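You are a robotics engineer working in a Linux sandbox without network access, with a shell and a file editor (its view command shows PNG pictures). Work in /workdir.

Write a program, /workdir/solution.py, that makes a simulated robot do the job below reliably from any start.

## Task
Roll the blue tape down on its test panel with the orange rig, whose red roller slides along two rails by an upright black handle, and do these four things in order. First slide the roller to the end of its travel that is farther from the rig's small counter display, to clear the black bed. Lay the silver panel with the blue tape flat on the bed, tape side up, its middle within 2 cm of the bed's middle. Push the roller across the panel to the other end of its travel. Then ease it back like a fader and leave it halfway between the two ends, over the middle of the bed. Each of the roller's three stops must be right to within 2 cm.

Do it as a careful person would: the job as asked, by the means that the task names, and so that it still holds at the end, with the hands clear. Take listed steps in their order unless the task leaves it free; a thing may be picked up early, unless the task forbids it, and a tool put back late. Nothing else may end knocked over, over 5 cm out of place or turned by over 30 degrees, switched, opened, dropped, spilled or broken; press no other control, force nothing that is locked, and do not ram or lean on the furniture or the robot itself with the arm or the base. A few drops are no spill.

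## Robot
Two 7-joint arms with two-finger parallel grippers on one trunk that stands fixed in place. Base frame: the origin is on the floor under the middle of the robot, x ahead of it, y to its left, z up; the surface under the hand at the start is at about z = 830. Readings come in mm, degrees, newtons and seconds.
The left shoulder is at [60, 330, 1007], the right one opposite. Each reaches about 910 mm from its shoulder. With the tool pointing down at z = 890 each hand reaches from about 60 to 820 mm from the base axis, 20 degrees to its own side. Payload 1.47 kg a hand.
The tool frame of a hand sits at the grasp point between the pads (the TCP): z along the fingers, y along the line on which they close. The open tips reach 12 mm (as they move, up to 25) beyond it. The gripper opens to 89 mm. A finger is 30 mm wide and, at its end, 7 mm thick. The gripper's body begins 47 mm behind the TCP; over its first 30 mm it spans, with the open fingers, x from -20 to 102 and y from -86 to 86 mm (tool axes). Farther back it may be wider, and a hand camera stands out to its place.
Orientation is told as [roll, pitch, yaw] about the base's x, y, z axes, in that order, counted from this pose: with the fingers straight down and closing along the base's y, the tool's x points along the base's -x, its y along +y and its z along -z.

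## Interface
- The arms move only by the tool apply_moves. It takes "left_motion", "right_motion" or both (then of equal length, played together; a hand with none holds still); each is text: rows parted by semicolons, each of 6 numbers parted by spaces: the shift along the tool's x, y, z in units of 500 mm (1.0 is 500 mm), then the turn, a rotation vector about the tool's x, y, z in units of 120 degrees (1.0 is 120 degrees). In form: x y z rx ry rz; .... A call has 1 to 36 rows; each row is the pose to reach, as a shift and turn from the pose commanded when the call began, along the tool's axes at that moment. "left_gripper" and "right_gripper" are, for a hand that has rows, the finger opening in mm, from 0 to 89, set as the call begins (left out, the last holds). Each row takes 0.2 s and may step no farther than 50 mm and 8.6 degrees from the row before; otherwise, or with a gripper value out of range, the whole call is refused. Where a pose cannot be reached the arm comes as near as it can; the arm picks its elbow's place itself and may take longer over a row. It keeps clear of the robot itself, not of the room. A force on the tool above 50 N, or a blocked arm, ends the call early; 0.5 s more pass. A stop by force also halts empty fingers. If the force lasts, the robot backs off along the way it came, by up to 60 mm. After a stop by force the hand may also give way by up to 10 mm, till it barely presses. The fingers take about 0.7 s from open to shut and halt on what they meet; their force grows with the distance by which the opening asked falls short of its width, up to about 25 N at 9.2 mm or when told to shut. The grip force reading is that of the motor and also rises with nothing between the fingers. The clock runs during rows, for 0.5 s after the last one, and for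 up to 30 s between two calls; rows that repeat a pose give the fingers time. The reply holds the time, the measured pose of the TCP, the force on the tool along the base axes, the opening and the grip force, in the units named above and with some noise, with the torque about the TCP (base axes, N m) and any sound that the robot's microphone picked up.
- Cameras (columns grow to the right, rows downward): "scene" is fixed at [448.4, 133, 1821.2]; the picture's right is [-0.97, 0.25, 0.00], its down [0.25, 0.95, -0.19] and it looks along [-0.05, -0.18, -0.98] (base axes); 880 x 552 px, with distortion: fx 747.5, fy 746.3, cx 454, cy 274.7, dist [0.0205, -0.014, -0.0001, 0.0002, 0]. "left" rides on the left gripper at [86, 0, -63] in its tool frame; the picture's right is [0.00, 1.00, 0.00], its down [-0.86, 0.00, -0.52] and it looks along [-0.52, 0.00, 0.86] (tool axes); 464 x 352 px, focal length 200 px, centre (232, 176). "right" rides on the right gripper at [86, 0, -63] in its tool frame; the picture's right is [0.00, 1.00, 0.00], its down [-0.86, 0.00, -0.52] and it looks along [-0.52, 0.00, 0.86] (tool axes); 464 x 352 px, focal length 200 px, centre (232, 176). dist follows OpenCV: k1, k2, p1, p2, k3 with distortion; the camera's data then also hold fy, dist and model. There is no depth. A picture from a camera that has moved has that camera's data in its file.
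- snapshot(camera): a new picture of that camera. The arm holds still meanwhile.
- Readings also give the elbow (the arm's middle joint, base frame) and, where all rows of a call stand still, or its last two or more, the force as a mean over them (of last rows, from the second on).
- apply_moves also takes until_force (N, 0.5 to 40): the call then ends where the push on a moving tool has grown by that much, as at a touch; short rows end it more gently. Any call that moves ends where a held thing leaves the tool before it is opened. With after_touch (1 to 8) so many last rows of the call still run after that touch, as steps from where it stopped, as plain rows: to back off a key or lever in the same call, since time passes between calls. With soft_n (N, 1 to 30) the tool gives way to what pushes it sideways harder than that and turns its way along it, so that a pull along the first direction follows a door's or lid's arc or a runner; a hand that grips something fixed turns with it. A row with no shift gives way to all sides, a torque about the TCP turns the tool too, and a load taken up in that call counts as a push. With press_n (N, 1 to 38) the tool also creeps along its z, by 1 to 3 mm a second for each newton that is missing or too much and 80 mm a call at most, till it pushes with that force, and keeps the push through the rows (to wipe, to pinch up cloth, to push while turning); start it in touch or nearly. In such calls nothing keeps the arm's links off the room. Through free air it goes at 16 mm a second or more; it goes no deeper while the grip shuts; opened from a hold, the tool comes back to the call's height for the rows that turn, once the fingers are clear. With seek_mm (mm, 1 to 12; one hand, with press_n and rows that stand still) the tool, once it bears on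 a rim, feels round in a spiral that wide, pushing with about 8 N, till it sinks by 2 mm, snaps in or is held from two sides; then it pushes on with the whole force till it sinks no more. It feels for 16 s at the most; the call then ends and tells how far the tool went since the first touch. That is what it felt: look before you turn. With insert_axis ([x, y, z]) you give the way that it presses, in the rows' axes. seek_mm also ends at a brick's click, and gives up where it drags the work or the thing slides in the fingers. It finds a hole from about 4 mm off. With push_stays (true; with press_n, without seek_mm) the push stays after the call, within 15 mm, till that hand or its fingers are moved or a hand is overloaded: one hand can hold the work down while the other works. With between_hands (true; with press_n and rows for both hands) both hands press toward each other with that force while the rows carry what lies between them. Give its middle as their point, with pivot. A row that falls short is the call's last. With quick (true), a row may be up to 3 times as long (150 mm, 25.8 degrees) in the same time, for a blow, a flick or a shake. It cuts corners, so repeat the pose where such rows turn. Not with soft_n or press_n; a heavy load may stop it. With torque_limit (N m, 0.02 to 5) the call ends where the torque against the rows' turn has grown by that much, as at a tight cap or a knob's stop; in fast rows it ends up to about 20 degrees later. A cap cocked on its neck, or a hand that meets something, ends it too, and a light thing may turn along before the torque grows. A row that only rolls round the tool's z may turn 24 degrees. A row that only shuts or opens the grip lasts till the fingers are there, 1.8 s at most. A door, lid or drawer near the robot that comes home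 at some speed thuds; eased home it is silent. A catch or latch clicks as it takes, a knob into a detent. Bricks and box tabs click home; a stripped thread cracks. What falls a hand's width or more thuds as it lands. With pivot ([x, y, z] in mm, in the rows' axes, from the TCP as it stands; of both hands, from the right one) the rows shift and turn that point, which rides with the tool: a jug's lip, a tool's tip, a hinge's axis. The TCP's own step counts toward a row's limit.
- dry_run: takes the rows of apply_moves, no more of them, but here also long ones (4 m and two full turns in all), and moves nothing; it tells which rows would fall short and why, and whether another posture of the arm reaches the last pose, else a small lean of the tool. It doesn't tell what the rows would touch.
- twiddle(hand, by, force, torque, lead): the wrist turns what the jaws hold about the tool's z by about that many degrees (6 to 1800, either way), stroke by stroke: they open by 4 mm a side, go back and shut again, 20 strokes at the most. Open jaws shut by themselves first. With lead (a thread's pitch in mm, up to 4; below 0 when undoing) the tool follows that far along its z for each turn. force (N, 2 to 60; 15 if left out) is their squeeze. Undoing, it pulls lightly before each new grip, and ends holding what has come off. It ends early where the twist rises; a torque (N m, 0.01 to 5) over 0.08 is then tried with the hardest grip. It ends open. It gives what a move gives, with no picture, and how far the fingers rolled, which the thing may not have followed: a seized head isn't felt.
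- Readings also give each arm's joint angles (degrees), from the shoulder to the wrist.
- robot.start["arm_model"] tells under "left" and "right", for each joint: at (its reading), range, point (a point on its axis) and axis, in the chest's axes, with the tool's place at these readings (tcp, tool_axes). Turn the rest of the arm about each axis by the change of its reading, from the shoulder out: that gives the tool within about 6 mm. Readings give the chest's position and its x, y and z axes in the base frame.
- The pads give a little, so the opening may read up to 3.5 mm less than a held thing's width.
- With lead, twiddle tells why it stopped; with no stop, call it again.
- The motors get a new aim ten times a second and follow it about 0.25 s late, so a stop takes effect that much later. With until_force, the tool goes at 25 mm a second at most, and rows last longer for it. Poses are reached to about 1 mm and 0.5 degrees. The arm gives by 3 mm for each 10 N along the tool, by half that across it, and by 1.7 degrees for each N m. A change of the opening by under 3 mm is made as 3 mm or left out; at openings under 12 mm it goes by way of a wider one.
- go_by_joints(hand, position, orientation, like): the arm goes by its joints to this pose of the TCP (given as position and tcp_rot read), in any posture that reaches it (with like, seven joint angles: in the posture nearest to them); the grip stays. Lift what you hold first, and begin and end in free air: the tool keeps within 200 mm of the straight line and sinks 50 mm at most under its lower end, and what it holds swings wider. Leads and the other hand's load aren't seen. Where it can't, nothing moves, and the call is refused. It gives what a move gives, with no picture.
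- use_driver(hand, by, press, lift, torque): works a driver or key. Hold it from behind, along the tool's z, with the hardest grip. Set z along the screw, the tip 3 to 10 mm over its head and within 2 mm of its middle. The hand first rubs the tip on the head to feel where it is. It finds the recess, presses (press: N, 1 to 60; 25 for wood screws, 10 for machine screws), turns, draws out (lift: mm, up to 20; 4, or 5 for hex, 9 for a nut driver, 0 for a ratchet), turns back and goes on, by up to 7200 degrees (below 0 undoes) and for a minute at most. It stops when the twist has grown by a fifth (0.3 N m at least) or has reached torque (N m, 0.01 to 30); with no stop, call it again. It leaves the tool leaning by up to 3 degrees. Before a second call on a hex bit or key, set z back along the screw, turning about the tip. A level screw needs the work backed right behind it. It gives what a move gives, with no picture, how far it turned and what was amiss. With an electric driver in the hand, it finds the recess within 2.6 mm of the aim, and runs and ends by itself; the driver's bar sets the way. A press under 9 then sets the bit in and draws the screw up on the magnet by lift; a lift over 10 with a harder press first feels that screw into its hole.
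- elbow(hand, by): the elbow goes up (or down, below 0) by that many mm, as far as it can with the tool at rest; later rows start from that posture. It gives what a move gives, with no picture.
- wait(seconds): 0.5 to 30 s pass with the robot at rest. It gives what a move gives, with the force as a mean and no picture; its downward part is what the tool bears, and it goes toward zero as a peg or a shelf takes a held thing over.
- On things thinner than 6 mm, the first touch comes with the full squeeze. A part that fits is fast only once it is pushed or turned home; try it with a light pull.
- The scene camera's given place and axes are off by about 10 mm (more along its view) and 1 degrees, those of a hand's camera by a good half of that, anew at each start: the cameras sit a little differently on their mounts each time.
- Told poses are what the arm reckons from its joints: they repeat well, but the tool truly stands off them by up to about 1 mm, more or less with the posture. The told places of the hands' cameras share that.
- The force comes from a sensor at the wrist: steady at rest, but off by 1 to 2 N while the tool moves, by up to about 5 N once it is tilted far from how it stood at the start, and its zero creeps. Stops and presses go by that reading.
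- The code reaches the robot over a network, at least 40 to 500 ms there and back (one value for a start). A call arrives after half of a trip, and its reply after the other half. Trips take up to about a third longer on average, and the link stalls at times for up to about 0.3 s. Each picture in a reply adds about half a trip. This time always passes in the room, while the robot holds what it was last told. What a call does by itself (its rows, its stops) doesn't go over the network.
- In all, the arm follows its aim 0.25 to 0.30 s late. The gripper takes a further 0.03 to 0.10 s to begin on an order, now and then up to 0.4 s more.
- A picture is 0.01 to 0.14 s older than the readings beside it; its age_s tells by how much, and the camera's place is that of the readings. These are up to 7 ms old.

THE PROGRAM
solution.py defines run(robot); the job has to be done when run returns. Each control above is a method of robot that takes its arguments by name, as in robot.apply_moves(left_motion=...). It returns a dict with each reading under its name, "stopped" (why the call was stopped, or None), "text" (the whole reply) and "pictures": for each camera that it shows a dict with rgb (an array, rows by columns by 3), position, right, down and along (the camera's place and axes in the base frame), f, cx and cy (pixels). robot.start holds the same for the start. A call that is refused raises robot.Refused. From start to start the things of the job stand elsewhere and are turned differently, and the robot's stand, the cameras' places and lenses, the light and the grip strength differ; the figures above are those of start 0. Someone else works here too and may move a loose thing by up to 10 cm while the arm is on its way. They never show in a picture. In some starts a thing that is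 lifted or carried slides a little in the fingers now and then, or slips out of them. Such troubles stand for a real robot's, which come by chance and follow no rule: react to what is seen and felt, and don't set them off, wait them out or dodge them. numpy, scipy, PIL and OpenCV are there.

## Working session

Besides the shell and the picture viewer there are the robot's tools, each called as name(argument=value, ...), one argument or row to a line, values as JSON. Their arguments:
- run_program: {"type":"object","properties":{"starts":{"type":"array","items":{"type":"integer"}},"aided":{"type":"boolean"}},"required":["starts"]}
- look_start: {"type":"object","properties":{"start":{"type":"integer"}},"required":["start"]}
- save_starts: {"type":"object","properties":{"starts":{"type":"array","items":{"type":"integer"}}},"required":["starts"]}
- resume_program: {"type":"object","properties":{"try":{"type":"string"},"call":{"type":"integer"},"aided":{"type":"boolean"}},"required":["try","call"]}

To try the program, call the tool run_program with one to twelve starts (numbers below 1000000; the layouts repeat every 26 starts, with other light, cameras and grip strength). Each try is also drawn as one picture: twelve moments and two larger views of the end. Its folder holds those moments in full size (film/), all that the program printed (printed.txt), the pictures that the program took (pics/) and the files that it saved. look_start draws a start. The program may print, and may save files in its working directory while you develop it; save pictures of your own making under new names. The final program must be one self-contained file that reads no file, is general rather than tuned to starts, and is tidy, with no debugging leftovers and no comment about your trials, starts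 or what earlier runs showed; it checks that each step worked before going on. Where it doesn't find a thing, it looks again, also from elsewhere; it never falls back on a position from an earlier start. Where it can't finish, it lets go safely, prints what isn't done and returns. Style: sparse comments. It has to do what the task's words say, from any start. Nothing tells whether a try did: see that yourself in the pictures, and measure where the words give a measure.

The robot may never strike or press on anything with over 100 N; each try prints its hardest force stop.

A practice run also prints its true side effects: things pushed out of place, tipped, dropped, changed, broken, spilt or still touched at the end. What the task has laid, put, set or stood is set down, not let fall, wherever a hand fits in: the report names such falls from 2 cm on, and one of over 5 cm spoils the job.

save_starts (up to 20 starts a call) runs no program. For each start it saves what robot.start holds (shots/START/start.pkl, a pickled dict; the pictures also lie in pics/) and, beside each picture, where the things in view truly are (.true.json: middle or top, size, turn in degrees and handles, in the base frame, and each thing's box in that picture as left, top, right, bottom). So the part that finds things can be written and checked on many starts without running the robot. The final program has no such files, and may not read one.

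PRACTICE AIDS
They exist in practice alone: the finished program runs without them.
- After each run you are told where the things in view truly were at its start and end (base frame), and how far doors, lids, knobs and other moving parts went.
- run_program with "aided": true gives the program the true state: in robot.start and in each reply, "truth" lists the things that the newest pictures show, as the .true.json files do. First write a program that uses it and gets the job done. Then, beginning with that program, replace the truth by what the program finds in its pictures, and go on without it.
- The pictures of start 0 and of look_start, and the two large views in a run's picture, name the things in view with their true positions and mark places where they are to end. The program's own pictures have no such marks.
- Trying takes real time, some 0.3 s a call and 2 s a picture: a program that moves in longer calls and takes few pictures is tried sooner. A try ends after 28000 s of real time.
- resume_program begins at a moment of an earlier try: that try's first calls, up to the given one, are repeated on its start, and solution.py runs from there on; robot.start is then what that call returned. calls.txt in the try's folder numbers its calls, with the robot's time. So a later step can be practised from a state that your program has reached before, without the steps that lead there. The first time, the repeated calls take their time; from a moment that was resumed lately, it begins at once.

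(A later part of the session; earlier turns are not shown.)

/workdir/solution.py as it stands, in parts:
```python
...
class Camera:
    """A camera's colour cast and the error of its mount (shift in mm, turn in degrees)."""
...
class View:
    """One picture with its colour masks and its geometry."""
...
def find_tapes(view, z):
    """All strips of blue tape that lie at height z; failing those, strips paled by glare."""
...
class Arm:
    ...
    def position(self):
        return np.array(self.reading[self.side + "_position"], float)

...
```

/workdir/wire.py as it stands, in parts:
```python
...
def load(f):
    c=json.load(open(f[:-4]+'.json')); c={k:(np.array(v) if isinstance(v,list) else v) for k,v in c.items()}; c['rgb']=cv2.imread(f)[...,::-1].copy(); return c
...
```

run_program(
  starts=[3016,3017,3018,3019,3020,3021,3022,3023,3024,3025,3026,3027],
  aided=false,
)

```text
start 3016: the program ran to its end; ended at 139 s after 72 calls; force stops 0; side effects: none; picture: runs/021_start3016/film.png
truly, at the start (base frame, mm): roll-down rig handle middle [593.0, -180.0, 947.0], slid to 170.0 (shut 0.0, open 240.0); taped test panel middle [434.0, 169.0, 831.0], turned -89.0 degrees; roll-down rig bed top [530.0, -130.0, 855.0], turned -90.0 degrees; roll-down rig fork middle [530.0, -180.0, 937.0], slid to -0.0 (shut 0.0, open 12.0); roll-down rig roller middle [530.0, -180.0, 897.0], turned to -0.0 degrees (shut 0.0, open 360.0)
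truly, at the end (base frame, mm): roll-down rig handle middle [593.0, -131.0, 947.0], slid to 120.5 (shut 0.0, open 240.0); taped test panel middle [531.0, -129.0, 856.0], turned -90.0 degrees; roll-down rig bed top [530.0, -130.0, 855.0], turned -90.0 degrees; roll-down rig fork middle [530.0, -131.0, 938.0], slid to 1.0 (shut 0.0, open 12.0); roll-down rig roller middle [530.0, -131.0, 898.0], turned to 111.5 degrees (shut 0.0, open 360.0); bench vice jaw middle [355.0, 630.0, 900.0], slid to 0.0 (shut 0.0, open 80.0); taped test panel middle [543.0, 500.0, 831.0], turned -90.0 degrees
truly, parts that move: roll-down rig handle slides from 0 (shut) to 240 (open) mm: 170 at the start, -0 to 240 on the way, 120.5 at the end; roll-down rig fork slides from 0 (shut) to 12 (open) mm: -0 at the start, -0 to 1 on the way, 1 at the end; roll-down rig roller turns from 0 (shut) to 360 (open) degrees: -0 at the start, -0 to 212.3 on the way, 111.5 at the end; bench vice jaw slides from 0 (shut) to 80 (open) mm: 0 at the start, 0 to 0 on the way, 0 at the end; second goods-in bench drawer slides from 0 (shut) to 360 (open) mm: 0 at the start, 0 to 0 on the way, 0 at the end; first goods-in bench drawer slides from 0 (shut) to 360 (open) mm: 0 at the start, 0 to 0 on the way, 0 at the end

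start 3017: the program ran to its end; ended at 140 s after 72 calls; force stops 0; side effects: none; picture: runs/021_start3017/film.png
truly, at the start (base frame, mm): roll-down rig handle middle [543.0, -130.0, 947.0], slid to 170.0 (shut 0.0, open 240.0); taped test panel middle [396.0, 232.0, 831.0], turned -89.0 degrees; roll-down rig bed top [480.0, -80.0, 855.0], turned -90.0 degrees; roll-down rig fork middle [480.0, -130.0, 937.0], slid to -0.0 (shut 0.0, open 12.0); roll-down rig roller middle [480.0, -130.0, 897.0], turned to -0.0 degrees (shut 0.0, open 360.0)
truly, at the end (base frame, mm): roll-down rig handle middle [543.0, -79.0, 947.0], slid to 118.8 (shut 0.0, open 240.0); taped test panel middle [481.0, -80.0, 856.0], turned -90.0 degrees; roll-down rig bed top [480.0, -80.0, 855.0], turned -90.0 degrees; roll-down rig fork middle [480.0, -79.0, 938.0], slid to 1.0 (shut 0.0, open 12.0); roll-down rig roller middle [480.0, -79.0, 898.0], turned to 108.3 degrees (shut 0.0, open 360.0)
truly, parts that move: roll-down rig handle slides from 0 (shut) to 240 (open) mm: 170 at the start, -0 to 240 on the way, 118.8 at the end; roll-down rig fork slides from 0 (shut) to 12 (open) mm: -0 at the start, -0 to 1 on the way, 1 at the end; roll-down rig roller turns from 0 (shut) to 360 (open) degrees: -0 at the start, -0 to 211.9 on the way, 108.3 at the end; second goods-in bench drawer slides from 0 (shut) to 360 (open) mm: 0 at the start, 0 to 0 on the way, 0 at the end; first goods-in bench drawer slides from 0 (shut) to 360 (open) mm: 0 at the start, 0 to 0 on the way, 0 at the end

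start 3018: the program ran to its end; ended at 122 s after 72 calls; force stops 0; side effects: none; picture: runs/021_start3018/film.png
truly, at the start (base frame, mm): roll-down rig handle middle [593.0, -180.0, 947.0], slid to 170.0 (shut 0.0, open 240.0); taped test panel middle [389.0, 183.0, 831.0], turned -89.0 degrees; roll-down rig bed top [530.0, -130.0, 855.0], turned -90.0 degrees; roll-down rig fork middle [530.0, -180.0, 937.0], slid to -0.0 (shut 0.0, open 12.0); roll-down rig roller middle [530.0, -180.0, 897.0], turned to -0.0 degrees (shut 0.0, open 360.0)
truly, at the end (base frame, mm): roll-down rig handle middle [593.0, -130.0, 947.0], slid to 120.0 (shut 0.0, open 240.0); taped test panel middle [530.0, -130.0, 856.0], turned -90.0 degrees; roll-down rig bed top [530.0, -130.0, 855.0], turned -90.0 degrees; roll-down rig fork middle [530.0, -130.0, 938.0], slid to 1.1 (shut 0.0, open 12.0); roll-down rig roller middle [530.0, -130.0, 898.0], turned to 111.6 degrees (shut 0.0, open 360.0)
truly, parts that move: roll-down rig handle slides from 0 (shut) to 240 (open) mm: 170 at the start, -0 to 240 on the way, 120 at the end; roll-down rig fork slides from 0 (shut) to 12 (open) mm: -0 at the start, -0 to 1.1 on the way, 1.1 at the end; roll-down rig roller turns from 0 (shut) to 360 (open) degrees: -0 at the start, -0 to 214.3 on the way, 111.6 at the end; second goods-in bench drawer slides from 0 (shut) to 360 (open) mm: 0 at the start, 0 to 0 on the way, 0 at the end; first goods-in bench drawer slides from 0 (shut) to 360 (open) mm: 0 at the start, 0 to 0 on the way, 0 at the end; bench vice jaw slides from 0 (shut) to 80 (open) mm: 0 at the start, 0 to 0 on the way, 0 at the end

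start 3019: the program ran to its end; ended at 145 s after 87 calls; force stops 0; side effects: none; picture: runs/021_start3019/film.png
truly, at the start (base frame, mm): roll-down rig handle middle [593.0, -180.0, 947.0], slid to 170.0 (shut 0.0, open 240.0); taped test panel middle [492.0, 253.0, 831.0], turned -89.0 degrees; roll-down rig bed top [530.0, -130.0, 855.0], turned -90.0 degrees; roll-down rig fork middle [530.0, -180.0, 937.0], slid to -0.0 (shut 0.0, open 12.0); roll-down rig roller middle [530.0, -180.0, 897.0], turned to -0.0 degrees (shut 0.0, open 360.0)
truly, at the end (base frame, mm): roll-down rig handle middle [593.0, -129.0, 947.0], slid to 119.3 (shut 0.0, open 240.0); taped test panel middle [530.0, -132.0, 856.0], turned -90.0 degrees; roll-down rig bed top [530.0, -130.0, 855.0], turned -90.0 degrees; roll-down rig fork middle [530.0, -129.0, 938.0], slid to 1.0 (shut 0.0, open 12.0); roll-down rig roller middle [530.0, -129.0, 898.0], turned to 105.2 degrees (shut 0.0, open 360.0); bench vice jaw middle [355.0, 630.0, 900.0], slid to 0.0 (shut 0.0, open 80.0); taped test panel middle [530.0, 500.0, 831.0], turned -90.0 degrees
truly, parts that move: roll-down rig handle slides from 0 (shut) to 240 (open) mm: 170 at the start, -0 to 240 on the way, 119.3 at the end; roll-down rig fork slides from 0 (shut) to 12 (open) mm: -0 at the start, -0 to 1 on the way, 1 at the end; roll-down rig roller turns from 0 (shut) to 360 (open) degrees: -0 at the start, -0 to 212.3 on the way, 105.2 at the end; bench vice jaw slides from 0 (shut) to 80 (open) mm: 0 at the start, 0 to 0 on the way, 0 at the end; second goods-in bench drawer slides from 0 (shut) to 360 (open) mm: 0 at the start, 0 to 0 on the way, 0 at the end; first goods-in bench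 drawer slides from 0 (shut) to 360 (open) mm: 0 at the start, 0 to 0 on the way, 0 at the end; bench vice screw bar turns from 0 (shut) to 200 (open) degrees: 0 at the start, 0 to 0 on the way, 0 at the end

start 3020: the program ran to its end; ended at 163 s after 86 calls; force stops 0; side effects: none; picture: runs/021_start3020/film.png
truly, at the start (base frame, mm): roll-down rig handle middle [693.0, -180.0, 947.0], slid to 170.0 (shut 0.0, open 240.0); taped test panel middle [610.0, 212.0, 831.0], turned -89.0 degrees; roll-down rig bed top [630.0, -130.0, 855.0], turned -90.0 degrees
truly, at the end (base frame, mm): roll-down rig handle middle [693.0, -130.0, 947.0], slid to 120.3 (shut 0.0, open 240.0); taped test panel middle [630.0, -128.0, 856.0], turned -90.0 degrees; roll-down rig bed top [630.0, -130.0, 855.0], turned -90.0 degrees; bench vice jaw middle [455.0, 630.0, 900.0], slid to 0.0 (shut 0.0, open 80.0)
truly, parts that move: roll-down rig handle slides from 0 (shut) to 240 (open) mm: 170 at the start, -0 to 240 on the way, 120.3 at the end; bench vice jaw slides from 0 (shut) to 80 (open) mm: 0 at the start, 0 to 0 on the way, 0 at the end; roll-down rig fork slides from 0 (shut) to 12 (open) mm: -0 at the start, -0 to 1.1 on the way, 1.1 at the end; roll-down rig roller turns from 0 (shut) to 360 (open) degrees: -0 at the start, -0 to 212.2 on the way, 113.1 at the end; second goods-in bench drawer slides from 0 (shut) to 360 (open) mm: 0 at the start, 0 to 0 on the way, 0 at the end; first goods-in bench drawer slides from 0 (shut) to 360 (open) mm: 0 at the start, 0 to 0 on the way, 0 at the end; bench vice screw bar turns from 0 (shut) to 200 (open) degrees: 0 at the start, 0 to 0 on the way, 0 at the end

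start 3021: the program ran to its end; ended at 147 s after 72 calls; force stops 0; side effects: none; picture: runs/021_start3021/film.png
truly, at the start (base frame, mm): roll-down rig handle middle [593.0, -230.0, 947.0], slid to 170.0 (shut 0.0, open 240.0); taped test panel middle [436.0, 119.0, 831.0], turned -89.0 degrees; roll-down rig bed top [530.0, -180.0, 855.0], turned -90.0 degrees; roll-down rig fork middle [530.0, -230.0, 937.0], slid to -0.0 (shut 0.0, open 12.0); roll-down rig roller middle [530.0, -230.0, 897.0], turned to -0.0 degrees (shut 0.0, open 360.0)
truly, at the end (base frame, mm): roll-down rig handle middle [593.0, -178.0, 947.0], slid to 118.3 (shut 0.0, open 240.0); taped test panel middle [532.0, -181.0, 856.0], turned -90.0 degrees; roll-down rig bed top [530.0, -180.0, 855.0], turned -90.0 degrees; roll-down rig fork middle [530.0, -178.0, 938.0], slid to 1.0 (shut 0.0, open 12.0); roll-down rig roller middle [530.0, -178.0, 898.0], turned to 107.4 degrees (shut 0.0, open 360.0); taped test panel middle [577.0, 450.0, 831.0], turned -90.0 degrees
truly, parts that move: roll-down rig handle slides from 0 (shut) to 240 (open) mm: 170 at the start, -0 to 240 on the way, 118.3 at the end; roll-down rig fork slides from 0 (shut) to 12 (open) mm: -0 at the start, -0 to 1 on the way, 1 at the end; roll-down rig roller turns from 0 (shut) to 360 (open) degrees: -0 at the start, -0 to 213.6 on the way, 107.4 at the end; second goods-in bench drawer slides from 0 (shut) to 360 (open) mm: 0 at the start, 0 to 0 on the way, 0 at the end; first goods-in bench drawer slides from 0 (shut) to 360 (open) mm: 0 at the start, 0 to 0 on the way, 0 at the end

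start 3022: the program ran to its end; ended at 129 s after 72 calls; force stops 0; side effects: none; picture: runs/021_start3022/film.png
truly, at the start (base frame, mm): roll-down rig handle middle [593.0, -180.0, 947.0], slid to 170.0 (shut 0.0, open 240.0); taped test panel middle [445.0, 133.0, 831.0], turned -90.0 degrees; roll-down rig bed top [530.0, -130.0, 855.0], turned -90.0 degrees; roll-down rig fork middle [530.0, -180.0, 937.0], slid to -0.0 (shut 0.0, open 12.0); roll-down rig roller middle [530.0, -180.0, 897.0], turned to -0.0 degrees (shut 0.0, open 360.0)
truly, at the end (base frame, mm): roll-down rig handle middle [593.0, -130.0, 947.0], slid to 119.7 (shut 0.0, open 240.0); taped test panel middle [528.0, -132.0, 856.0], turned -90.0 degrees; roll-down rig bed top [530.0, -130.0, 855.0], turned -90.0 degrees; roll-down rig fork middle [530.0, -130.0, 938.0], slid to 1.0 (shut 0.0, open 12.0); roll-down rig roller middle [530.0, -130.0, 898.0], turned to 106.7 degrees (shut 0.0, open 360.0)
truly, parts that move: roll-down rig handle slides from 0 (shut) to 240 (open) mm: 170 at the start, -0 to 240 on the way, 119.7 at the end; roll-down rig fork slides from 0 (shut) to 12 (open) mm: -0 at the start, -0 to 1 on the way, 1 at the end; roll-down rig roller turns from 0 (shut) to 360 (open) degrees: -0 at the start, -0 to 212.7 on the way, 106.7 at the end; second goods-in bench drawer slides from 0 (shut) to 360 (open) mm: 0 at the start, 0 to 0 on the way, 0 at the end; first goods-in bench drawer slides from 0 (shut) to 360 (open) mm: 0 at the start, 0 to 0 on the way, 0 at the end

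start 3023: the program ran to its end; ended at 156 s after 93 calls; force stops 0; side effects: none; picture: runs/021_start3023/film.png
truly, at the start (base frame, mm): roll-down rig handle middle [543.0, -180.0, 947.0], slid to 170.0 (shut 0.0, open 240.0); taped test panel middle [399.0, 214.0, 831.0], turned -89.0 degrees; roll-down rig bed top [480.0, -130.0, 855.0], turned -90.0 degrees; roll-down rig fork middle [480.0, -180.0, 937.0], slid to -0.0 (shut 0.0, open 12.0); roll-down rig roller middle [480.0, -180.0, 897.0], turned to -0.0 degrees (shut 0.0, open 360.0)
truly, at the end (base frame, mm): roll-down rig handle middle [543.0, -128.0, 947.0], slid to 117.6 (shut 0.0, open 240.0); taped test panel middle [480.0, -132.0, 856.0], turned -90.0 degrees; roll-down rig bed top [480.0, -130.0, 855.0], turned -90.0 degrees; roll-down rig fork middle [480.0, -128.0, 938.0], slid to 1.0 (shut 0.0, open 12.0); roll-down rig roller middle [480.0, -128.0, 898.0], turned to 104.4 degrees (shut 0.0, open 360.0); bench vice jaw middle [305.0, 630.0, 900.0], slid to 0.0 (shut 0.0, open 80.0)
truly, parts that move: roll-down rig handle slides from 0 (shut) to 240 (open) mm: 170 at the start, -0 to 240 on the way, 117.6 at the end; roll-down rig fork slides from 0 (shut) to 12 (open) mm: -0 at the start, -0 to 1 on the way, 1 at the end; roll-down rig roller turns from 0 (shut) to 360 (open) degrees: -0 at the start, -0 to 212.6 on the way, 104.4 at the end; bench vice jaw slides from 0 (shut) to 80 (open) mm: 0 at the start, 0 to 0 on the way, 0 at the end; second goods-in bench drawer slides from 0 (shut) to 360 (open) mm: 0 at the start, 0 to 0 on the way, 0 at the end; first goods-in bench drawer slides from 0 (shut) to 360 (open) mm: 0 at the start, 0 to 0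 on the way, 0 at the end; bench vice screw bar turns from 0 (shut) to 200 (open) degrees: 0 at the start, 0 to 0 on the way, 0 at the end

start 3024: the program ran to its end; ended at 120 s after 72 calls; force stops 0; side effects: none; picture: runs/021_start3024/film.png
truly, at the start (base frame, mm): roll-down rig handle middle [593.0, -180.0, 947.0], slid to 170.0 (shut 0.0, open 240.0); taped test panel middle [415.0, 252.0, 831.0], turned -89.0 degrees; roll-down rig bed top [530.0, -130.0, 855.0], turned -90.0 degrees; roll-down rig fork middle [530.0, -180.0, 937.0], slid to -0.0 (shut 0.0, open 12.0); roll-down rig roller middle [530.0, -180.0, 897.0], turned to -0.0 degrees (shut 0.0, open 360.0)
truly, at the end (base frame, mm): roll-down rig handle middle [593.0, -128.0, 947.0], slid to 118.1 (shut 0.0, open 240.0); taped test panel middle [528.0, -130.0, 856.0], turned -90.0 degrees; roll-down rig bed top [530.0, -130.0, 855.0], turned -90.0 degrees; roll-down rig fork middle [530.0, -128.0, 938.0], slid to 1.0 (shut 0.0, open 12.0); roll-down rig roller middle [530.0, -128.0, 898.0], turned to 108.0 degrees (shut 0.0, open 360.0); bench vice jaw middle [355.0, 630.0, 900.0], slid to 0.0 (shut 0.0, open 80.0); taped test panel middle [529.0, 500.0, 831.0], turned -90.0 degrees
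truly, parts that move: roll-down rig handle slides from 0 (shut) to 240 (open) mm: 170 at the start, -0 to 240 on the way, 118.1 at the end; roll-down rig fork slides from 0 (shut) to 12 (open) mm: -0 at the start, -0 to 1 on the way, 1 at the end; roll-down rig roller turns from 0 (shut) to 360 (open) degrees: -0 at the start, -0 to 214.1 on the way, 108 at the end; bench vice jaw slides from 0 (shut) to 80 (open) mm: 0 at the start, 0 to 0 on the way, 0 at the end; second goods-in bench drawer slides from 0 (shut) to 360 (open) mm: 0 at the start, 0 to 0 on the way, 0 at the end; bench vice screw bar turns from 0 (shut) to 200 (open) degrees: 0 at the start, 0 to 0 on the way, 0 at the end

start 3025: the program ran to its end; ended at 164 s after 93 calls; force stops 0; side effects: none; picture: runs/021_start3025/film.png
truly, at the start (base frame, mm): roll-down rig handle middle [643.0, -130.0, 947.0], slid to 170.0 (shut 0.0, open 240.0); taped test panel middle [520.0, 224.0, 831.0], turned -89.0 degrees; roll-down rig bed top [580.0, -80.0, 855.0], turned -90.0 degrees; roll-down rig fork middle [580.0, -130.0, 937.0], slid to -0.0 (shut 0.0, open 12.0); roll-down rig roller middle [580.0, -130.0, 897.0], turned to -0.0 degrees (shut 0.0, open 360.0)
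truly, at the end (base frame, mm): roll-down rig handle middle [643.0, -81.0, 947.0], slid to 121.1 (shut 0.0, open 240.0); taped test panel middle [580.0, -80.0, 856.0], turned -90.0 degrees; roll-down rig bed top [580.0, -80.0, 855.0], turned -90.0 degrees
truly, parts that move: roll-down rig handle slides from 0 (shut) to 240 (open) mm: 170 at the start, -0 to 240 on the way, 121.1 at the end; roll-down rig fork slides from 0 (shut) to 12 (open) mm: -0 at the start, -0 to 1.1 on the way, 1.1 at the end; roll-down rig roller turns from 0 (shut) to 360 (open) degrees: -0 at the start, -0 to 214.1 on the way, 112.3 at the end; second goods-in bench drawer slides from 0 (shut) to 360 (open) mm: 0 at the start, 0 to 0 on the way, 0 at the end

start 3026: the program ran to its end; ended at 126 s after 72 calls; force stops 0; side effects: none; picture: runs/021_start3026/film.png
truly, at the start (base frame, mm): roll-down rig handle middle [543.0, -180.0, 947.0], slid to 170.0 (shut 0.0, open 240.0); taped test panel middle [391.0, 218.0, 831.0], turned -89.0 degrees; roll-down rig bed top [480.0, -130.0, 855.0], turned -90.0 degrees; roll-down rig fork middle [480.0, -180.0, 937.0], slid to -0.0 (shut 0.0, open 12.0); roll-down rig roller middle [480.0, -180.0, 897.0], turned to -0.0 degrees (shut 0.0, open 360.0)
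truly, at the end (base frame, mm): roll-down rig handle middle [543.0, -129.0, 947.0], slid to 119.3 (shut 0.0, open 240.0); taped test panel middle [480.0, -133.0, 856.0], turned -90.0 degrees; roll-down rig bed top [480.0, -130.0, 855.0], turned -90.0 degrees; roll-down rig fork middle [480.0, -129.0, 938.0], slid to 0.9 (shut 0.0, open 12.0); roll-down rig roller middle [480.0, -129.0, 898.0], turned to 102.1 degrees (shut 0.0, open 360.0)
truly, parts that move: roll-down rig handle slides from 0 (shut) to 240 (open) mm: 170 at the start, -0 to 240 on the way, 119.3 at the end; roll-down rig fork slides from 0 (shut) to 12 (open) mm: -0 at the start, -0 to 0.9 on the way, 0.9 at the end; roll-down rig roller turns from 0 (shut) to 360 (open) degrees: -0 at the start, -0 to 209.7 on the way, 102.1 at the end; bench vice jaw slides from 0 (shut) to 80 (open) mm: 0 at the start, 0 to 0 on the way, 0 at the end; bench vice screw bar turns from 0 (shut) to 200 (open) degrees: 0 at the start, 0 to 0 on the way, 0 at the end

start 3027: the program ran to its end; ended at 130 s after 72 calls; force stops 0; side effects: none; picture: runs/021_start3027/film.png
truly, at the start (base frame, mm): roll-down rig handle middle [543.0, -130.0, 947.0], slid to 170.0 (shut 0.0, open 240.0); taped test panel middle [366.0, 258.0, 831.0], turned -89.0 degrees; roll-down rig bed top [480.0, -80.0, 855.0], turned -90.0 degrees; roll-down rig fork middle [480.0, -130.0, 937.0], slid to -0.0 (shut 0.0, open 12.0); roll-down rig roller middle [480.0, -130.0, 897.0], turned to -0.0 degrees (shut 0.0, open 360.0)
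truly, at the end (base frame, mm): roll-down rig handle middle [543.0, -78.0, 947.0], slid to 117.7 (shut 0.0, open 240.0); taped test panel middle [480.0, -81.0, 856.0], turned -90.0 degrees; roll-down rig bed top [480.0, -80.0, 855.0], turned -90.0 degrees; roll-down rig fork middle [480.0, -78.0, 938.0], slid to 0.9 (shut 0.0, open 12.0); roll-down rig roller middle [480.0, -78.0, 898.0], turned to 102.4 degrees (shut 0.0, open 360.0)
truly, parts that move: roll-down rig handle slides from 0 (shut) to 240 (open) mm: 170 at the start, -0 to 240 on the way, 117.7 at the end; roll-down rig fork slides from 0 (shut) to 12 (open) mm: -0 at the start, -0 to 0.9 on the way, 0.9 at the end; roll-down rig roller turns from 0 (shut) to 360 (open) degrees: -0 at the start, -0 to 209.9 on the way, 102.4 at the end; bench vice jaw slides from 0 (shut) to 80 (open) mm: 0 at the start, 0 to 0 on the way, 0 at the end; bench vice screw bar turns from 0 (shut) to 200 (open) degrees: 0 at the start, 0 to 0 on the way, 0 at the end
```

run_program(
  starts=[3028,3029,3030,3031,3032,3033,3034],
  aided=false,
)

```text
start 3028: the program ran to its end; ended at 127 s after 72 calls; force stops 0; side effects: none; picture: runs/022_start3028/film.png
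truly, at the start (base frame, mm): roll-down rig handle middle [593.0, -130.0, 947.0], slid to 170.0 (shut 0.0, open 240.0); taped test panel middle [511.0, 228.0, 831.0], turned -89.0 degrees; roll-down rig bed top [530.0, -80.0, 855.0], turned -90.0 degrees; roll-down rig fork middle [530.0, -130.0, 937.0], slid to -0.0 (shut 0.0, open 12.0); roll-down rig roller middle [530.0, -130.0, 897.0], turned to -0.0 degrees (shut 0.0, open 360.0)
truly, at the end (base frame, mm): roll-down rig handle middle [593.0, -78.0, 947.0], slid to 118.2 (shut 0.0, open 240.0); taped test panel middle [529.0, -81.0, 856.0], turned -90.0 degrees; roll-down rig bed top [530.0, -80.0, 855.0], turned -90.0 degrees; roll-down rig fork middle [530.0, -78.0, 938.0], slid to 1.0 (shut 0.0, open 12.0)
truly, parts that move: roll-down rig handle slides from 0 (shut) to 240 (open) mm: 170 at the start, -0 to 240 on the way, 118.2 at the end; roll-down rig fork slides from 0 (shut) to 12 (open) mm: -0 at the start, -0 to 1 on the way, 1 at the end; roll-down rig roller turns from 0 (shut) to 360 (open) degrees: -0 at the start, -0 to 213.6 on the way, 107.7 at the end; second goods-in bench drawer slides from 0 (shut) to 360 (open) mm: 0 at the start, 0 to 0 on the way, 0 at the end; first goods-in bench drawer slides from 0 (shut) to 360 (open) mm: 0 at the start, 0 to 0 on the way, 0 at the end; bench vice jaw slides from 0 (shut) to 80 (open) mm: 0 at the start, 0 to 0 on the way, 0 at the end

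start 3029: the program ran to its end; ended at 146 s after 89 calls; force stops 0; side effects: none; picture: runs/022_start3029/film.png
truly, at the start (base frame, mm): roll-down rig handle middle [593.0, -180.0, 947.0], slid to 170.0 (shut 0.0, open 240.0); taped test panel middle [365.0, 255.0, 831.0], turned -89.0 degrees; roll-down rig bed top [530.0, -130.0, 855.0], turned -90.0 degrees; roll-down rig fork middle [530.0, -180.0, 937.0], slid to -0.0 (shut 0.0, open 12.0); roll-down rig roller middle [530.0, -180.0, 897.0], turned to -0.0 degrees (shut 0.0, open 360.0)
truly, at the end (base frame, mm): roll-down rig handle middle [593.0, -129.0, 947.0], slid to 118.8 (shut 0.0, open 240.0); taped test panel middle [531.0, -133.0, 856.0], turned -90.0 degrees; roll-down rig bed top [530.0, -130.0, 855.0], turned -90.0 degrees; roll-down rig fork middle [530.0, -129.0, 938.0], slid to 0.9 (shut 0.0, open 12.0); roll-down rig roller middle [530.0, -129.0, 898.0], turned to 103.0 degrees (shut 0.0, open 360.0); bench vice jaw middle [355.0, 630.0, 900.0], slid to 0.0 (shut 0.0, open 80.0)
truly, parts that move: roll-down rig handle slides from 0 (shut) to 240 (open) mm: 170 at the start, -0 to 240 on the way, 118.8 at the end; roll-down rig fork slides from 0 (shut) to 12 (open) mm: -0 at the start, -0 to 0.9 on the way, 0.9 at the end; roll-down rig roller turns from 0 (shut) to 360 (open) degrees: -0 at the start, -0 to 211.3 on the way, 103 at the end; bench vice jaw slides from 0 (shut) to 80 (open) mm: 0 at the start, 0 to 0 on the way, 0 at the end; second goods-in bench drawer slides from 0 (shut) to 360 (open) mm: 0 at the start, 0 to 0 on the way, 0 at the end; first goods-in bench drawer slides from 0 (shut) to 360 (open) mm: 0 at the start, 0 to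 0 on the way, 0 at the end; bench vice screw bar turns from 0 (shut) to 200 (open) degrees: 0 at the start, 0 to 0 on the way, 0 at the end

start 3030: the program ran to its end; ended at 168 s after 86 calls; force stops 0; side effects: none; picture: runs/022_start3030/film.png
truly, at the start (base frame, mm): roll-down rig handle middle [543.0, -180.0, 947.0], slid to 170.0 (shut 0.0, open 240.0); taped test panel middle [401.0, 189.0, 831.0], turned -89.0 degrees; roll-down rig bed top [480.0, -130.0, 855.0], turned -90.0 degrees; roll-down rig fork middle [480.0, -180.0, 937.0], slid to -0.0 (shut 0.0, open 12.0); roll-down rig roller middle [480.0, -180.0, 897.0], turned to -0.0 degrees (shut 0.0, open 360.0)
truly, at the end (base frame, mm): roll-down rig handle middle [543.0, -129.0, 947.0], slid to 119.1 (shut 0.0, open 240.0); taped test panel middle [481.0, -130.0, 856.0], turned -90.0 degrees; roll-down rig bed top [480.0, -130.0, 855.0], turned -90.0 degrees; roll-down rig fork middle [480.0, -129.0, 938.0], slid to 1.0 (shut 0.0, open 12.0); roll-down rig roller middle [480.0, -129.0, 898.0], turned to 108.4 degrees (shut 0.0, open 360.0); bench vice jaw middle [305.0, 630.0, 900.0], slid to 0.0 (shut 0.0, open 80.0)
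truly, parts that move: roll-down rig handle slides from 0 (shut) to 240 (open) mm: 170 at the start, -0 to 240 on the way, 119.1 at the end; roll-down rig fork slides from 0 (shut) to 12 (open) mm: -0 at the start, -0 to 1 on the way, 1 at the end; roll-down rig roller turns from 0 (shut) to 360 (open) degrees: -0 at the start, -0 to 212.2 on the way, 108.4 at the end; bench vice jaw slides from 0 (shut) to 80 (open) mm: 0 at the start, 0 to 0 on the way, 0 at the end; second goods-in bench drawer slides from 0 (shut) to 360 (open) mm: 0 at the start, 0 to 0 on the way, 0 at the end; first goods-in bench drawer slides from 0 (shut) to 360 (open) mm: 0 at the start, 0 to 0 on the way, 0 at the end; bench vice screw bar turns from 0 (shut) to 200 (open) degrees: 0 at the start, 0 to 0 on the way, 0 at the end

start 3031: the program ran to its end; ended at 158 s after 86 calls; force stops 0; side effects: none; picture: runs/022_start3031/film.png
truly, at the start (base frame, mm): roll-down rig handle middle [593.0, -180.0, 947.0], slid to 170.0 (shut 0.0, open 240.0); taped test panel middle [494.0, 219.0, 831.0], turned -89.0 degrees; roll-down rig bed top [530.0, -130.0, 855.0], turned -90.0 degrees; roll-down rig fork middle [530.0, -180.0, 937.0], slid to -0.0 (shut 0.0, open 12.0); roll-down rig roller middle [530.0, -180.0, 897.0], turned to -0.0 degrees (shut 0.0, open 360.0)
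truly, at the end (base frame, mm): roll-down rig handle middle [593.0, -127.0, 947.0], slid to 117.0 (shut 0.0, open 240.0); taped test panel middle [530.0, -133.0, 856.0], turned -90.0 degrees; roll-down rig bed top [530.0, -130.0, 855.0], turned -90.0 degrees; roll-down rig fork middle [530.0, -127.0, 938.0], slid to 0.9 (shut 0.0, open 12.0); roll-down rig roller middle [530.0, -127.0, 898.0], turned to 102.1 degrees (shut 0.0, open 360.0); bench vice jaw middle [355.0, 630.0, 900.0], slid to 0.0 (shut 0.0, open 80.0)
truly, parts that move: roll-down rig handle slides from 0 (shut) to 240 (open) mm: 170 at the start, -0 to 240 on the way, 117 at the end; roll-down rig fork slides from 0 (shut) to 12 (open) mm: -0 at the start, -0 to 0.9 on the way, 0.9 at the end; roll-down rig roller turns from 0 (shut) to 360 (open) degrees: -0 at the start, -0 to 214.4 on the way, 102.1 at the end; bench vice jaw slides from 0 (shut) to 80 (open) mm: 0 at the start, 0 to 0 on the way, 0 at the end; second goods-in bench drawer slides from 0 (shut) to 360 (open) mm: 0 at the start, 0 to 0 on the way, 0 at the end; first goods-in bench drawer slides from 0 (shut) to 360 (open) mm: 0 at the start, 0 to 0 on the way, 0 at the end; bench vice screw bar turns from 0 (shut) to 200 (open) degrees: 0 at the start, 0 to 0 on the way, 0 at the end

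start 3032: the program ran to its end; ended at 136 s after 72 calls; force stops 0; side effects: none; picture: runs/022_start3032/film.png
truly, at the start (base frame, mm): roll-down rig handle middle [543.0, -180.0, 947.0], slid to 170.0 (shut 0.0, open 240.0); taped test panel middle [383.0, 300.0, 831.0], turned -89.0 degrees; roll-down rig bed top [480.0, -130.0, 855.0], turned -90.0 degrees; roll-down rig fork middle [480.0, -180.0, 937.0], slid to -0.0 (shut 0.0, open 12.0); roll-down rig roller middle [480.0, -180.0, 897.0], turned to -0.0 degrees (shut 0.0, open 360.0)
truly, at the end (base frame, mm): roll-down rig handle middle [543.0, -129.0, 947.0], slid to 119.3 (shut 0.0, open 240.0); taped test panel middle [479.0, -132.0, 856.0], turned -90.0 degrees; roll-down rig bed top [480.0, -130.0, 855.0], turned -90.0 degrees; roll-down rig fork middle [480.0, -129.0, 938.0], slid to 0.9 (shut 0.0, open 12.0); roll-down rig roller middle [480.0, -129.0, 898.0], turned to 103.5 degrees (shut 0.0, open 360.0); taped test panel middle [600.0, 430.0, 831.0], turned -90.0 degrees
truly, parts that move: roll-down rig handle slides from 0 (shut) to 240 (open) mm: 170 at the start, -0 to 240 on the way, 119.3 at the end; roll-down rig fork slides from 0 (shut) to 12 (open) mm: -0 at the start, -0 to 0.9 on the way, 0.9 at the end; roll-down rig roller turns from 0 (shut) to 360 (open) degrees: -0 at the start, -0 to 210 on the way, 103.5 at the end; bench vice jaw slides from 0 (shut) to 80 (open) mm: 0 at the start, 0 to 0 on the way, 0 at the end; second goods-in bench drawer slides from 0 (shut) to 360 (open) mm: 0 at the start, 0 to 0 on the way, 0 at the end; bench vice screw bar turns from 0 (shut) to 200 (open) degrees: 0 at the start, 0 to 0 on the way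, 0 at the end

start 3033: the program ran to its end; ended at 140 s after 71 calls; force stops 0; side effects: none; picture: runs/022_start3033/film.png
truly, at the start (base frame, mm): roll-down rig handle middle [643.0, -230.0, 947.0], slid to 170.0 (shut 0.0, open 240.0); taped test panel middle [492.0, 150.0, 831.0], turned -89.0 degrees; roll-down rig bed top [580.0, -180.0, 855.0], turned -90.0 degrees; roll-down rig fork middle [580.0, -230.0, 937.0], slid to -0.0 (shut 0.0, open 12.0); roll-down rig roller middle [580.0, -230.0, 897.0], turned to -0.0 degrees (shut 0.0, open 360.0)
truly, at the end (base frame, mm): roll-down rig handle middle [643.0, -179.0, 947.0], slid to 119.0 (shut 0.0, open 240.0); taped test panel middle [581.0, -180.0, 856.0], turned -90.0 degrees; roll-down rig bed top [580.0, -180.0, 855.0], turned -90.0 degrees; roll-down rig fork middle [580.0, -179.0, 938.0], slid to 1.0 (shut 0.0, open 12.0); roll-down rig roller middle [580.0, -179.0, 898.0], turned to 109.1 degrees (shut 0.0, open 360.0)
truly, parts that move: roll-down rig handle slides from 0 (shut) to 240 (open) mm: 170 at the start, -0 to 240 on the way, 119 at the end; roll-down rig fork slides from 0 (shut) to 12 (open) mm: -0 at the start, -0 to 1 on the way, 1 at the end; roll-down rig roller turns from 0 (shut) to 360 (open) degrees: -0 at the start, -0 to 213.9 on the way, 109.1 at the end; second goods-in bench drawer slides from 0 (shut) to 360 (open) mm: 0 at the start, 0 to 0 on the way, 0 at the end; first goods-in bench drawer slides from 0 (shut) to 360 (open) mm: 0 at the start, 0 to 0 on the way, 0 at the end; bench vice jaw slides from 0 (shut) to 80 (open) mm: 0 at the start, 0 to 0 on the way, 0 at the end

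start 3034: the program ran to its end; ended at 133 s after 72 calls; force stops 0; side effects: none; picture: runs/022_start3034/film.png
truly, at the start (base frame, mm): roll-down rig handle middle [593.0, -230.0, 947.0], slid to 170.0 (shut 0.0, open 240.0); taped test panel middle [412.0, 226.0, 831.0], turned -89.0 degrees; roll-down rig bed top [530.0, -180.0, 855.0], turned -90.0 degrees; roll-down rig fork middle [530.0, -230.0, 937.0], slid to -0.0 (shut 0.0, open 12.0); roll-down rig roller middle [530.0, -230.0, 897.0], turned to -0.0 degrees (shut 0.0, open 360.0)
truly, at the end (base frame, mm): roll-down rig handle middle [593.0, -179.0, 947.0], slid to 119.2 (shut 0.0, open 240.0); taped test panel middle [530.0, -180.0, 856.0], turned -90.0 degrees; roll-down rig bed top [530.0, -180.0, 855.0], turned -90.0 degrees; roll-down rig fork middle [530.0, -179.0, 938.0], slid to 1.0 (shut 0.0, open 12.0); roll-down rig roller middle [530.0, -179.0, 898.0], turned to 110.0 degrees (shut 0.0, open 360.0); taped test panel middle [595.0, 450.0, 831.0], turned -90.0 degrees
truly, parts that move: roll-down rig handle slides from 0 (shut) to 240 (open) mm: 170 at the start, -0 to 240 on the way, 119.2 at the end; roll-down rig fork slides from 0 (shut) to 12 (open) mm: -0 at the start, -0 to 1 on the way, 1 at the end; roll-down rig roller turns from 0 (shut) to 360 (open) degrees: -0 at the start, -0 to 214.9 on the way, 110 at the end; bench vice jaw slides from 0 (shut) to 80 (open) mm: 0 at the start, 0 to 0 on the way, 0 at the end; second goods-in bench drawer slides from 0 (shut) to 360 (open) mm: 0 at the start, 0 to 0 on the way, 0 at the end; first goods-in bench drawer slides from 0 (shut) to 360 (open) mm: 0 at the start, 0 to 0 on the way,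 0 at the end; bench vice screw bar turns from 0 (shut) to 200 (open) degrees: 0 at the start, 0 to 0 on the way, 0 at the end
```

run_program(
  starts=[3035,3036,3037,3038,3039,3040,3041],
  aided=false,
)

```text
start 3035: the program ran to its end; ended at 169 s after 102 calls; force stops 0; side effects: none; picture: runs/023_start3035/film.png
truly, at the start (base frame, mm): roll-down rig handle middle [593.0, -130.0, 947.0], slid to 170.0 (shut 0.0, open 240.0); taped test panel middle [495.0, 279.0, 831.0], turned -89.0 degrees; roll-down rig bed top [530.0, -80.0, 855.0], turned -90.0 degrees; roll-down rig fork middle [530.0, -130.0, 937.0], slid to -0.0 (shut 0.0, open 12.0); roll-down rig roller middle [530.0, -130.0, 897.0], turned to -0.0 degrees (shut 0.0, open 360.0)
truly, at the end (base frame, mm): roll-down rig handle middle [593.0, -80.0, 947.0], slid to 119.7 (shut 0.0, open 240.0); taped test panel middle [529.0, -82.0, 856.0], turned -90.0 degrees; roll-down rig bed top [530.0, -80.0, 855.0], turned -90.0 degrees; roll-down rig fork middle [530.0, -80.0, 938.0], slid to 0.9 (shut 0.0, open 12.0)
truly, parts that move: roll-down rig handle slides from 0 (shut) to 240 (open) mm: 170 at the start, -0 to 240 on the way, 119.7 at the end; roll-down rig fork slides from 0 (shut) to 12 (open) mm: -0 at the start, -0 to 0.9 on the way, 0.9 at the end; roll-down rig roller turns from 0 (shut) to 360 (open) degrees: -0 at the start, -0 to 209.1 on the way, 102.7 at the end; second goods-in bench drawer slides from 0 (shut) to 360 (open) mm: 0 at the start, 0 to 0 on the way, 0 at the end; first goods-in bench drawer slides from 0 (shut) to 360 (open) mm: 0 at the start, 0 to 0 on the way, 0 at the end; bench vice jaw slides from 0 (shut) to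 80 (open) mm: 0 at the start, 0 to 0 on the way, 0 at the end

start 3036: the program ran to its end; ended at 128 s after 72 calls; force stops 0; side effects: none; picture: runs/023_start3036/film.png
truly, at the start (base frame, mm): roll-down rig handle middle [543.0, -180.0, 947.0], slid to 170.0 (shut 0.0, open 240.0); taped test panel middle [452.0, 247.0, 831.0], turned -89.0 degrees; roll-down rig bed top [480.0, -130.0, 855.0], turned -90.0 degrees; roll-down rig fork middle [480.0, -180.0, 937.0], slid to -0.0 (shut 0.0, open 12.0); roll-down rig roller middle [480.0, -180.0, 897.0], turned to -0.0 degrees (shut 0.0, open 360.0)
truly, at the end (base frame, mm): roll-down rig handle middle [543.0, -130.0, 947.0], slid to 120.3 (shut 0.0, open 240.0); taped test panel middle [478.0, -131.0, 856.0], turned -90.0 degrees; roll-down rig bed top [480.0, -130.0, 855.0], turned -90.0 degrees; roll-down rig fork middle [480.0, -130.0, 938.0], slid to 1.0 (shut 0.0, open 12.0); roll-down rig roller middle [480.0, -130.0, 898.0], turned to 109.3 degrees (shut 0.0, open 360.0); taped test panel middle [555.0, 500.0, 831.0], turned -90.0 degrees
truly, parts that move: roll-down rig handle slides from 0 (shut) to 240 (open) mm: 170 at the start, -0 to 240 on the way, 120.3 at the end; roll-down rig fork slides from 0 (shut) to 12 (open) mm: -0 at the start, -0 to 1 on the way, 1 at the end; roll-down rig roller turns from 0 (shut) to 360 (open) degrees: -0 at the start, -0 to 213.6 on the way, 109.3 at the end; second goods-in bench drawer slides from 0 (shut) to 360 (open) mm: 0 at the start, 0 to 0 on the way, 0 at the end; first goods-in bench drawer slides from 0 (shut) to 360 (open) mm: 0 at the start, 0 to 0 on the way, 0 at the end; bench vice jaw slides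 from 0 (shut) to 80 (open) mm: 0 at the start, 0 to 0 on the way, 0 at the end

start 3037: the program ran to its end; ended at 166 s after 79 calls; force stops 0; side effects: none; picture: runs/023_start3037/film.png
truly, at the start (base frame, mm): roll-down rig handle middle [643.0, -180.0, 947.0], slid to 170.0 (shut 0.0, open 240.0); taped test panel middle [510.0, 177.0, 831.0], turned -89.0 degrees; roll-down rig bed top [580.0, -130.0, 855.0], turned -90.0 degrees; roll-down rig fork middle [580.0, -180.0, 937.0], slid to -0.0 (shut 0.0, open 12.0); roll-down rig roller middle [580.0, -180.0, 897.0], turned to -0.0 degrees (shut 0.0, open 360.0)
truly, at the end (base frame, mm): roll-down rig handle middle [643.0, -130.0, 947.0], slid to 119.8 (shut 0.0, open 240.0); taped test panel middle [581.0, -131.0, 856.0], turned -90.0 degrees; roll-down rig bed top [580.0, -130.0, 855.0], turned -90.0 degrees; roll-down rig fork middle [580.0, -130.0, 938.0], slid to 1.0 (shut 0.0, open 12.0)
truly, parts that move: roll-down rig handle slides from 0 (shut) to 240 (open) mm: 170 at the start, -0 to 240 on the way, 119.8 at the end; roll-down rig fork slides from 0 (shut) to 12 (open) mm: -0 at the start, -0 to 1 on the way, 1 at the end; roll-down rig roller turns from 0 (shut) to 360 (open) degrees: -0 at the start, -0 to 212.3 on the way, 107.5 at the end; bench vice jaw slides from 0 (shut) to 80 (open) mm: 0 at the start, 0 to 0 on the way, 0 at the end; bench vice screw bar turns from 0 (shut) to 200 (open) degrees: 0 at the start, 0 to 0 on the way, 0 at the end; second goods-in bench drawer slides from 0 (shut) to 360 (open) mm: 0 at the start, 0 to 0 on the way, 0 at the end; first goods-in bench drawer slides from 0 (shut) to 360 (open) mm: 0 at the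 start, 0 to 0 on the way, 0 at the end

start 3038: the program ran to its end; ended at 134 s after 72 calls; force stops 0; side effects: none; picture: runs/023_start3038/film.png
truly, at the start (base frame, mm): roll-down rig handle middle [593.0, -130.0, 947.0], slid to 170.0 (shut 0.0, open 240.0); taped test panel middle [502.0, 227.0, 831.0], turned -89.0 degrees; roll-down rig bed top [530.0, -80.0, 855.0], turned -90.0 degrees; roll-down rig fork middle [530.0, -130.0, 937.0], slid to -0.0 (shut 0.0, open 12.0); roll-down rig roller middle [530.0, -130.0, 897.0], turned to -0.0 degrees (shut 0.0, open 360.0)
truly, at the end (base frame, mm): roll-down rig handle middle [593.0, -80.0, 947.0], slid to 120.2 (shut 0.0, open 240.0); taped test panel middle [529.0, -81.0, 856.0], turned -90.0 degrees; roll-down rig bed top [530.0, -80.0, 855.0], turned -90.0 degrees; roll-down rig fork middle [530.0, -80.0, 938.0], slid to 1.0 (shut 0.0, open 12.0)
truly, parts that move: roll-down rig handle slides from 0 (shut) to 240 (open) mm: 170 at the start, -0 to 240 on the way, 120.2 at the end; roll-down rig fork slides from 0 (shut) to 12 (open) mm: -0 at the start, -0 to 1 on the way, 1 at the end; roll-down rig roller turns from 0 (shut) to 360 (open) degrees: -0 at the start, -0 to 214 on the way, 110.2 at the end; second goods-in bench drawer slides from 0 (shut) to 360 (open) mm: 0 at the start, 0 to 0 on the way, 0 at the end

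start 3039: the program ran to its end; ended at 199 s after 81 calls; force stops 0; side effects: none; picture: runs/023_start3039/film.png
truly, at the start (base frame, mm): roll-down rig handle middle [593.0, -130.0, 947.0], slid to 170.0 (shut 0.0, open 240.0); taped test panel middle [501.0, 302.0, 831.0], turned -89.0 degrees; roll-down rig bed top [530.0, -80.0, 855.0], turned -90.0 degrees; roll-down rig fork middle [530.0, -130.0, 937.0], slid to -0.0 (shut 0.0, open 12.0); roll-down rig roller middle [530.0, -130.0, 897.0], turned to -0.0 degrees (shut 0.0, open 360.0)
truly, at the end (base frame, mm): roll-down rig handle middle [593.0, -78.0, 947.0], slid to 117.8 (shut 0.0, open 240.0); taped test panel middle [527.0, -81.0, 856.0], turned -90.0 degrees; roll-down rig bed top [530.0, -80.0, 855.0], turned -90.0 degrees; roll-down rig fork middle [530.0, -78.0, 938.0], slid to 1.0 (shut 0.0, open 12.0)
truly, parts that move: roll-down rig handle slides from 0 (shut) to 240 (open) mm: 170 at the start, -0 to 240 on the way, 117.8 at the end; roll-down rig fork slides from 0 (shut) to 12 (open) mm: -0 at the start, -0 to 1 on the way, 1 at the end; roll-down rig roller turns from 0 (shut) to 360 (open) degrees: -0 at the start, -0 to 211.7 on the way, 104.5 at the end; second goods-in bench drawer slides from 0 (shut) to 360 (open) mm: 0 at the start, 0 to 0 on the way, 0 at the end; bench vice screw bar turns from 0 (shut) to 200 (open) degrees: 0 at the start, 0 to 0 on the way, 0 at the end; bench vice jaw slides from 0 (shut) to 80 (open) mm: 0 at the start, 0 to 0 on the way, 0 at the end

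start 3040: the program ran to its end; ended at 151 s after 72 calls; force stops 0; side effects: none; picture: runs/023_start3040/film.png
truly, at the start (base frame, mm): roll-down rig handle middle [543.0, -130.0, 947.0], slid to 170.0 (shut 0.0, open 240.0); taped test panel middle [376.0, 354.0, 831.0], turned -89.0 degrees; roll-down rig bed top [480.0, -80.0, 855.0], turned -90.0 degrees; roll-down rig fork middle [480.0, -130.0, 937.0], slid to -0.0 (shut 0.0, open 12.0); roll-down rig roller middle [480.0, -130.0, 897.0], turned to -0.0 degrees (shut 0.0, open 360.0)
truly, at the end (base frame, mm): roll-down rig handle middle [543.0, -79.0, 947.0], slid to 119.3 (shut 0.0, open 240.0); taped test panel middle [481.0, -81.0, 856.0], turned -90.0 degrees; roll-down rig bed top [480.0, -80.0, 855.0], turned -90.0 degrees; roll-down rig fork middle [480.0, -79.0, 938.0], slid to 1.0 (shut 0.0, open 12.0); roll-down rig roller middle [480.0, -79.0, 898.0], turned to 106.9 degrees (shut 0.0, open 360.0)
truly, parts that move: roll-down rig handle slides from 0 (shut) to 240 (open) mm: 170 at the start, -0 to 240 on the way, 119.3 at the end; roll-down rig fork slides from 0 (shut) to 12 (open) mm: -0 at the start, -0 to 1 on the way, 1 at the end; roll-down rig roller turns from 0 (shut) to 360 (open) degrees: -0 at the start, -0 to 211.5 on the way, 106.9 at the end; bench vice jaw slides from 0 (shut) to 80 (open) mm: 0 at the start, 0 to 0 on the way, 0 at the end; bench vice screw bar turns from 0 (shut) to 200 (open) degrees: 0 at the start, 0 to 0 on the way, 0 at the end

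start 3041: the program ran to its end; ended at 227 s after 126 calls; force stops 0; side effects: none; picture: runs/023_start3041/film.png
truly, at the start (base frame, mm): roll-down rig handle middle [643.0, -230.0, 947.0], slid to 170.0 (shut 0.0, open 240.0); taped test panel middle [540.0, 109.0, 831.0], turned -89.0 degrees; roll-down rig bed top [580.0, -180.0, 855.0], turned -90.0 degrees; roll-down rig fork middle [580.0, -230.0, 937.0], slid to -0.0 (shut 0.0, open 12.0); roll-down rig roller middle [580.0, -230.0, 897.0], turned to -0.0 degrees (shut 0.0, open 360.0)
truly, at the end (base frame, mm): roll-down rig handle middle [643.0, -180.0, 947.0], slid to 119.6 (shut 0.0, open 240.0); taped test panel middle [580.0, -178.0, 856.0], turned -90.0 degrees; roll-down rig bed top [580.0, -180.0, 855.0], turned -90.0 degrees; bench vice jaw middle [405.0, 580.0, 900.0], slid to 0.0 (shut 0.0, open 80.0); roll-down rig fork middle [580.0, -180.0, 938.0], slid to 1.0 (shut 0.0, open 12.0); bench vice screw bar middle [330.0, 580.0, 876.0], turned to 0.0 degrees (shut 0.0, open 200.0); roll-down rig roller middle [580.0, -180.0, 898.0], turned to 114.2 degrees (shut 0.0, open 360.0); taped test panel middle [598.0, 450.0, 831.0], turned -90.0 degrees
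truly, parts that move: roll-down rig handle slides from 0 (shut) to 240 (open) mm: 170 at the start, -0 to 240 on the way, 119.6 at the end; roll-down rig fork slides from 0 (shut) to 12 (open) mm: -0 at the start, -0 to 1 on the way, 1 at the end; roll-down rig roller turns from 0 (shut) to 360 (open) degrees: -0 at the start, -0 to 214.2 on the way, 114.2 at the end; bench vice jaw slides from 0 (shut) to 80 (open) mm: 0 at the start, 0 to 0 on the way, 0 at the end; bench vice screw bar turns from 0 (shut) to 200 (open) degrees: 0 at the start, 0 to 0 on the way, 0 at the end; second goods-in bench drawer slides from 0 (shut) to 360 (open) mm: 0 at the start, 0 to 0 on the way, 0 at the end; first goods-in bench drawer slides from 0 (shut) to 360 (open) mm: 0 at the start, 0 to 0 on the way, 0 at the end
```

```bash
cd /workdir && cat > audit.py <<'EOF'
import glob, json, sys, numpy as np
from PIL import Image
import solution as S
for d in sorted(glob.glob('runs/02[123]_*')):
    n=len(open(d+'/calls.txt').read().strip().split('\n'))
    if n<=72: continue
    out=[]; cam=None
    for f in sorted(glob.glob(d+'/pics/*_left.png')):
        j=json.load(open(f[:-4]+'.json')); j['rgb']=np.array(Image.open(f).convert('RGB'))
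        cam=cam or S.Camera(j)
        v=S.View(cam,j); z=v.position[2]
        t=S.find_tapes(v,833.) or S.find_tapes(v,858.) or S.find_tapes(v,843.)
        kind='H' if z>1080 else 'm' if z>1000 else 'l'
        out.append(f"{kind}{'(%d,%d%s)'%(t[0].origin[0],t[0].origin[1],'' if t[0].origin[2]<840 else '^') if t else '-'}")
    print(d[-4:],n,' '.join(out[3:]))
EOF
python3 audit.py; cmp solution.py my/final_v2.py && echo same; cat runs/02[123]_*/printed.txt | wc -c
```

```text
3019 87 m- H(489,268) m(488,259) l(489,254^) l(489,255^) H(398,190) m(398,184) l(399,179^) l(399,180^) l(401,-132^) H(540,-132)
3020 86 m- H(613,213) m(612,210) l(612,212) l(612,212) H(554,220) m(554,219) l(554,221) l(554,221) l(502,-129^) H(641,-135)
3023 93 m- H(393,222) m(394,217) l- H(323,284) m(326,278) l(327,277^) l(327,277^) H(325,284) m(327,279) l(329,277^) l(329,277^) l(349,-134^) H(481,-133^)
3025 93 m- H(520,225) m(519,225) l(520,230) l(520,231) H(522,225) m(521,225) l- H(581,244) m(580,244) l(580,249) l(580,249) l(451,-72^) H(591,-88)
3029 89 m- H(361,266) m(362,260) l(362,257^) l(362,258^) l(400,-134^) H(398,-131) m(399,-126) l(399,-127^) l(399,-127^) l(399,-133^) H(533,-135^)
3030 86 m- H(400,194) m(402,191) l(401,196) l(401,186^) H(371,201) m(374,199) l(373,204) l(373,194^) l(352,-139^) H(497,-136)
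3031 86 m- H(490,218) m(492,223) l(492,219) l(492,219) H(471,219) m(472,227) l(472,223) l(472,222) l(401,-121) H(534,-130)
3035 102 m- H(494,280) m(494,284) l(494,281) l(495,280) H(399,45) m(400,46) l(401,43) l(401,42) H(401,6) m(400,5) l(401,3) l(401,2) l(400,-68) H(534,-79)
3037 79 m- H(514,175) m(511,169) l- H(592,207) m(587,200) l(586,204) l(586,204) l(455,-147^) H(587,-141^)
3039 81 m- H(505,321) m(499,292^) l(499,289^) l(499,288^) l- H(512,-89^) H(534,-87^)
3041 126 m- H(539,101) m(542,104) l(543,101) l(543,100) l(453,-178) H(495,-185) H(461,-185) m(461,-188) l(461,-191) l(462,-192) l(455,-178) H(452,-180) m(452,-183) l(453,-185) l(454,-186) l(454,-179) H(548,-188) H(589,-185)
same
0
```

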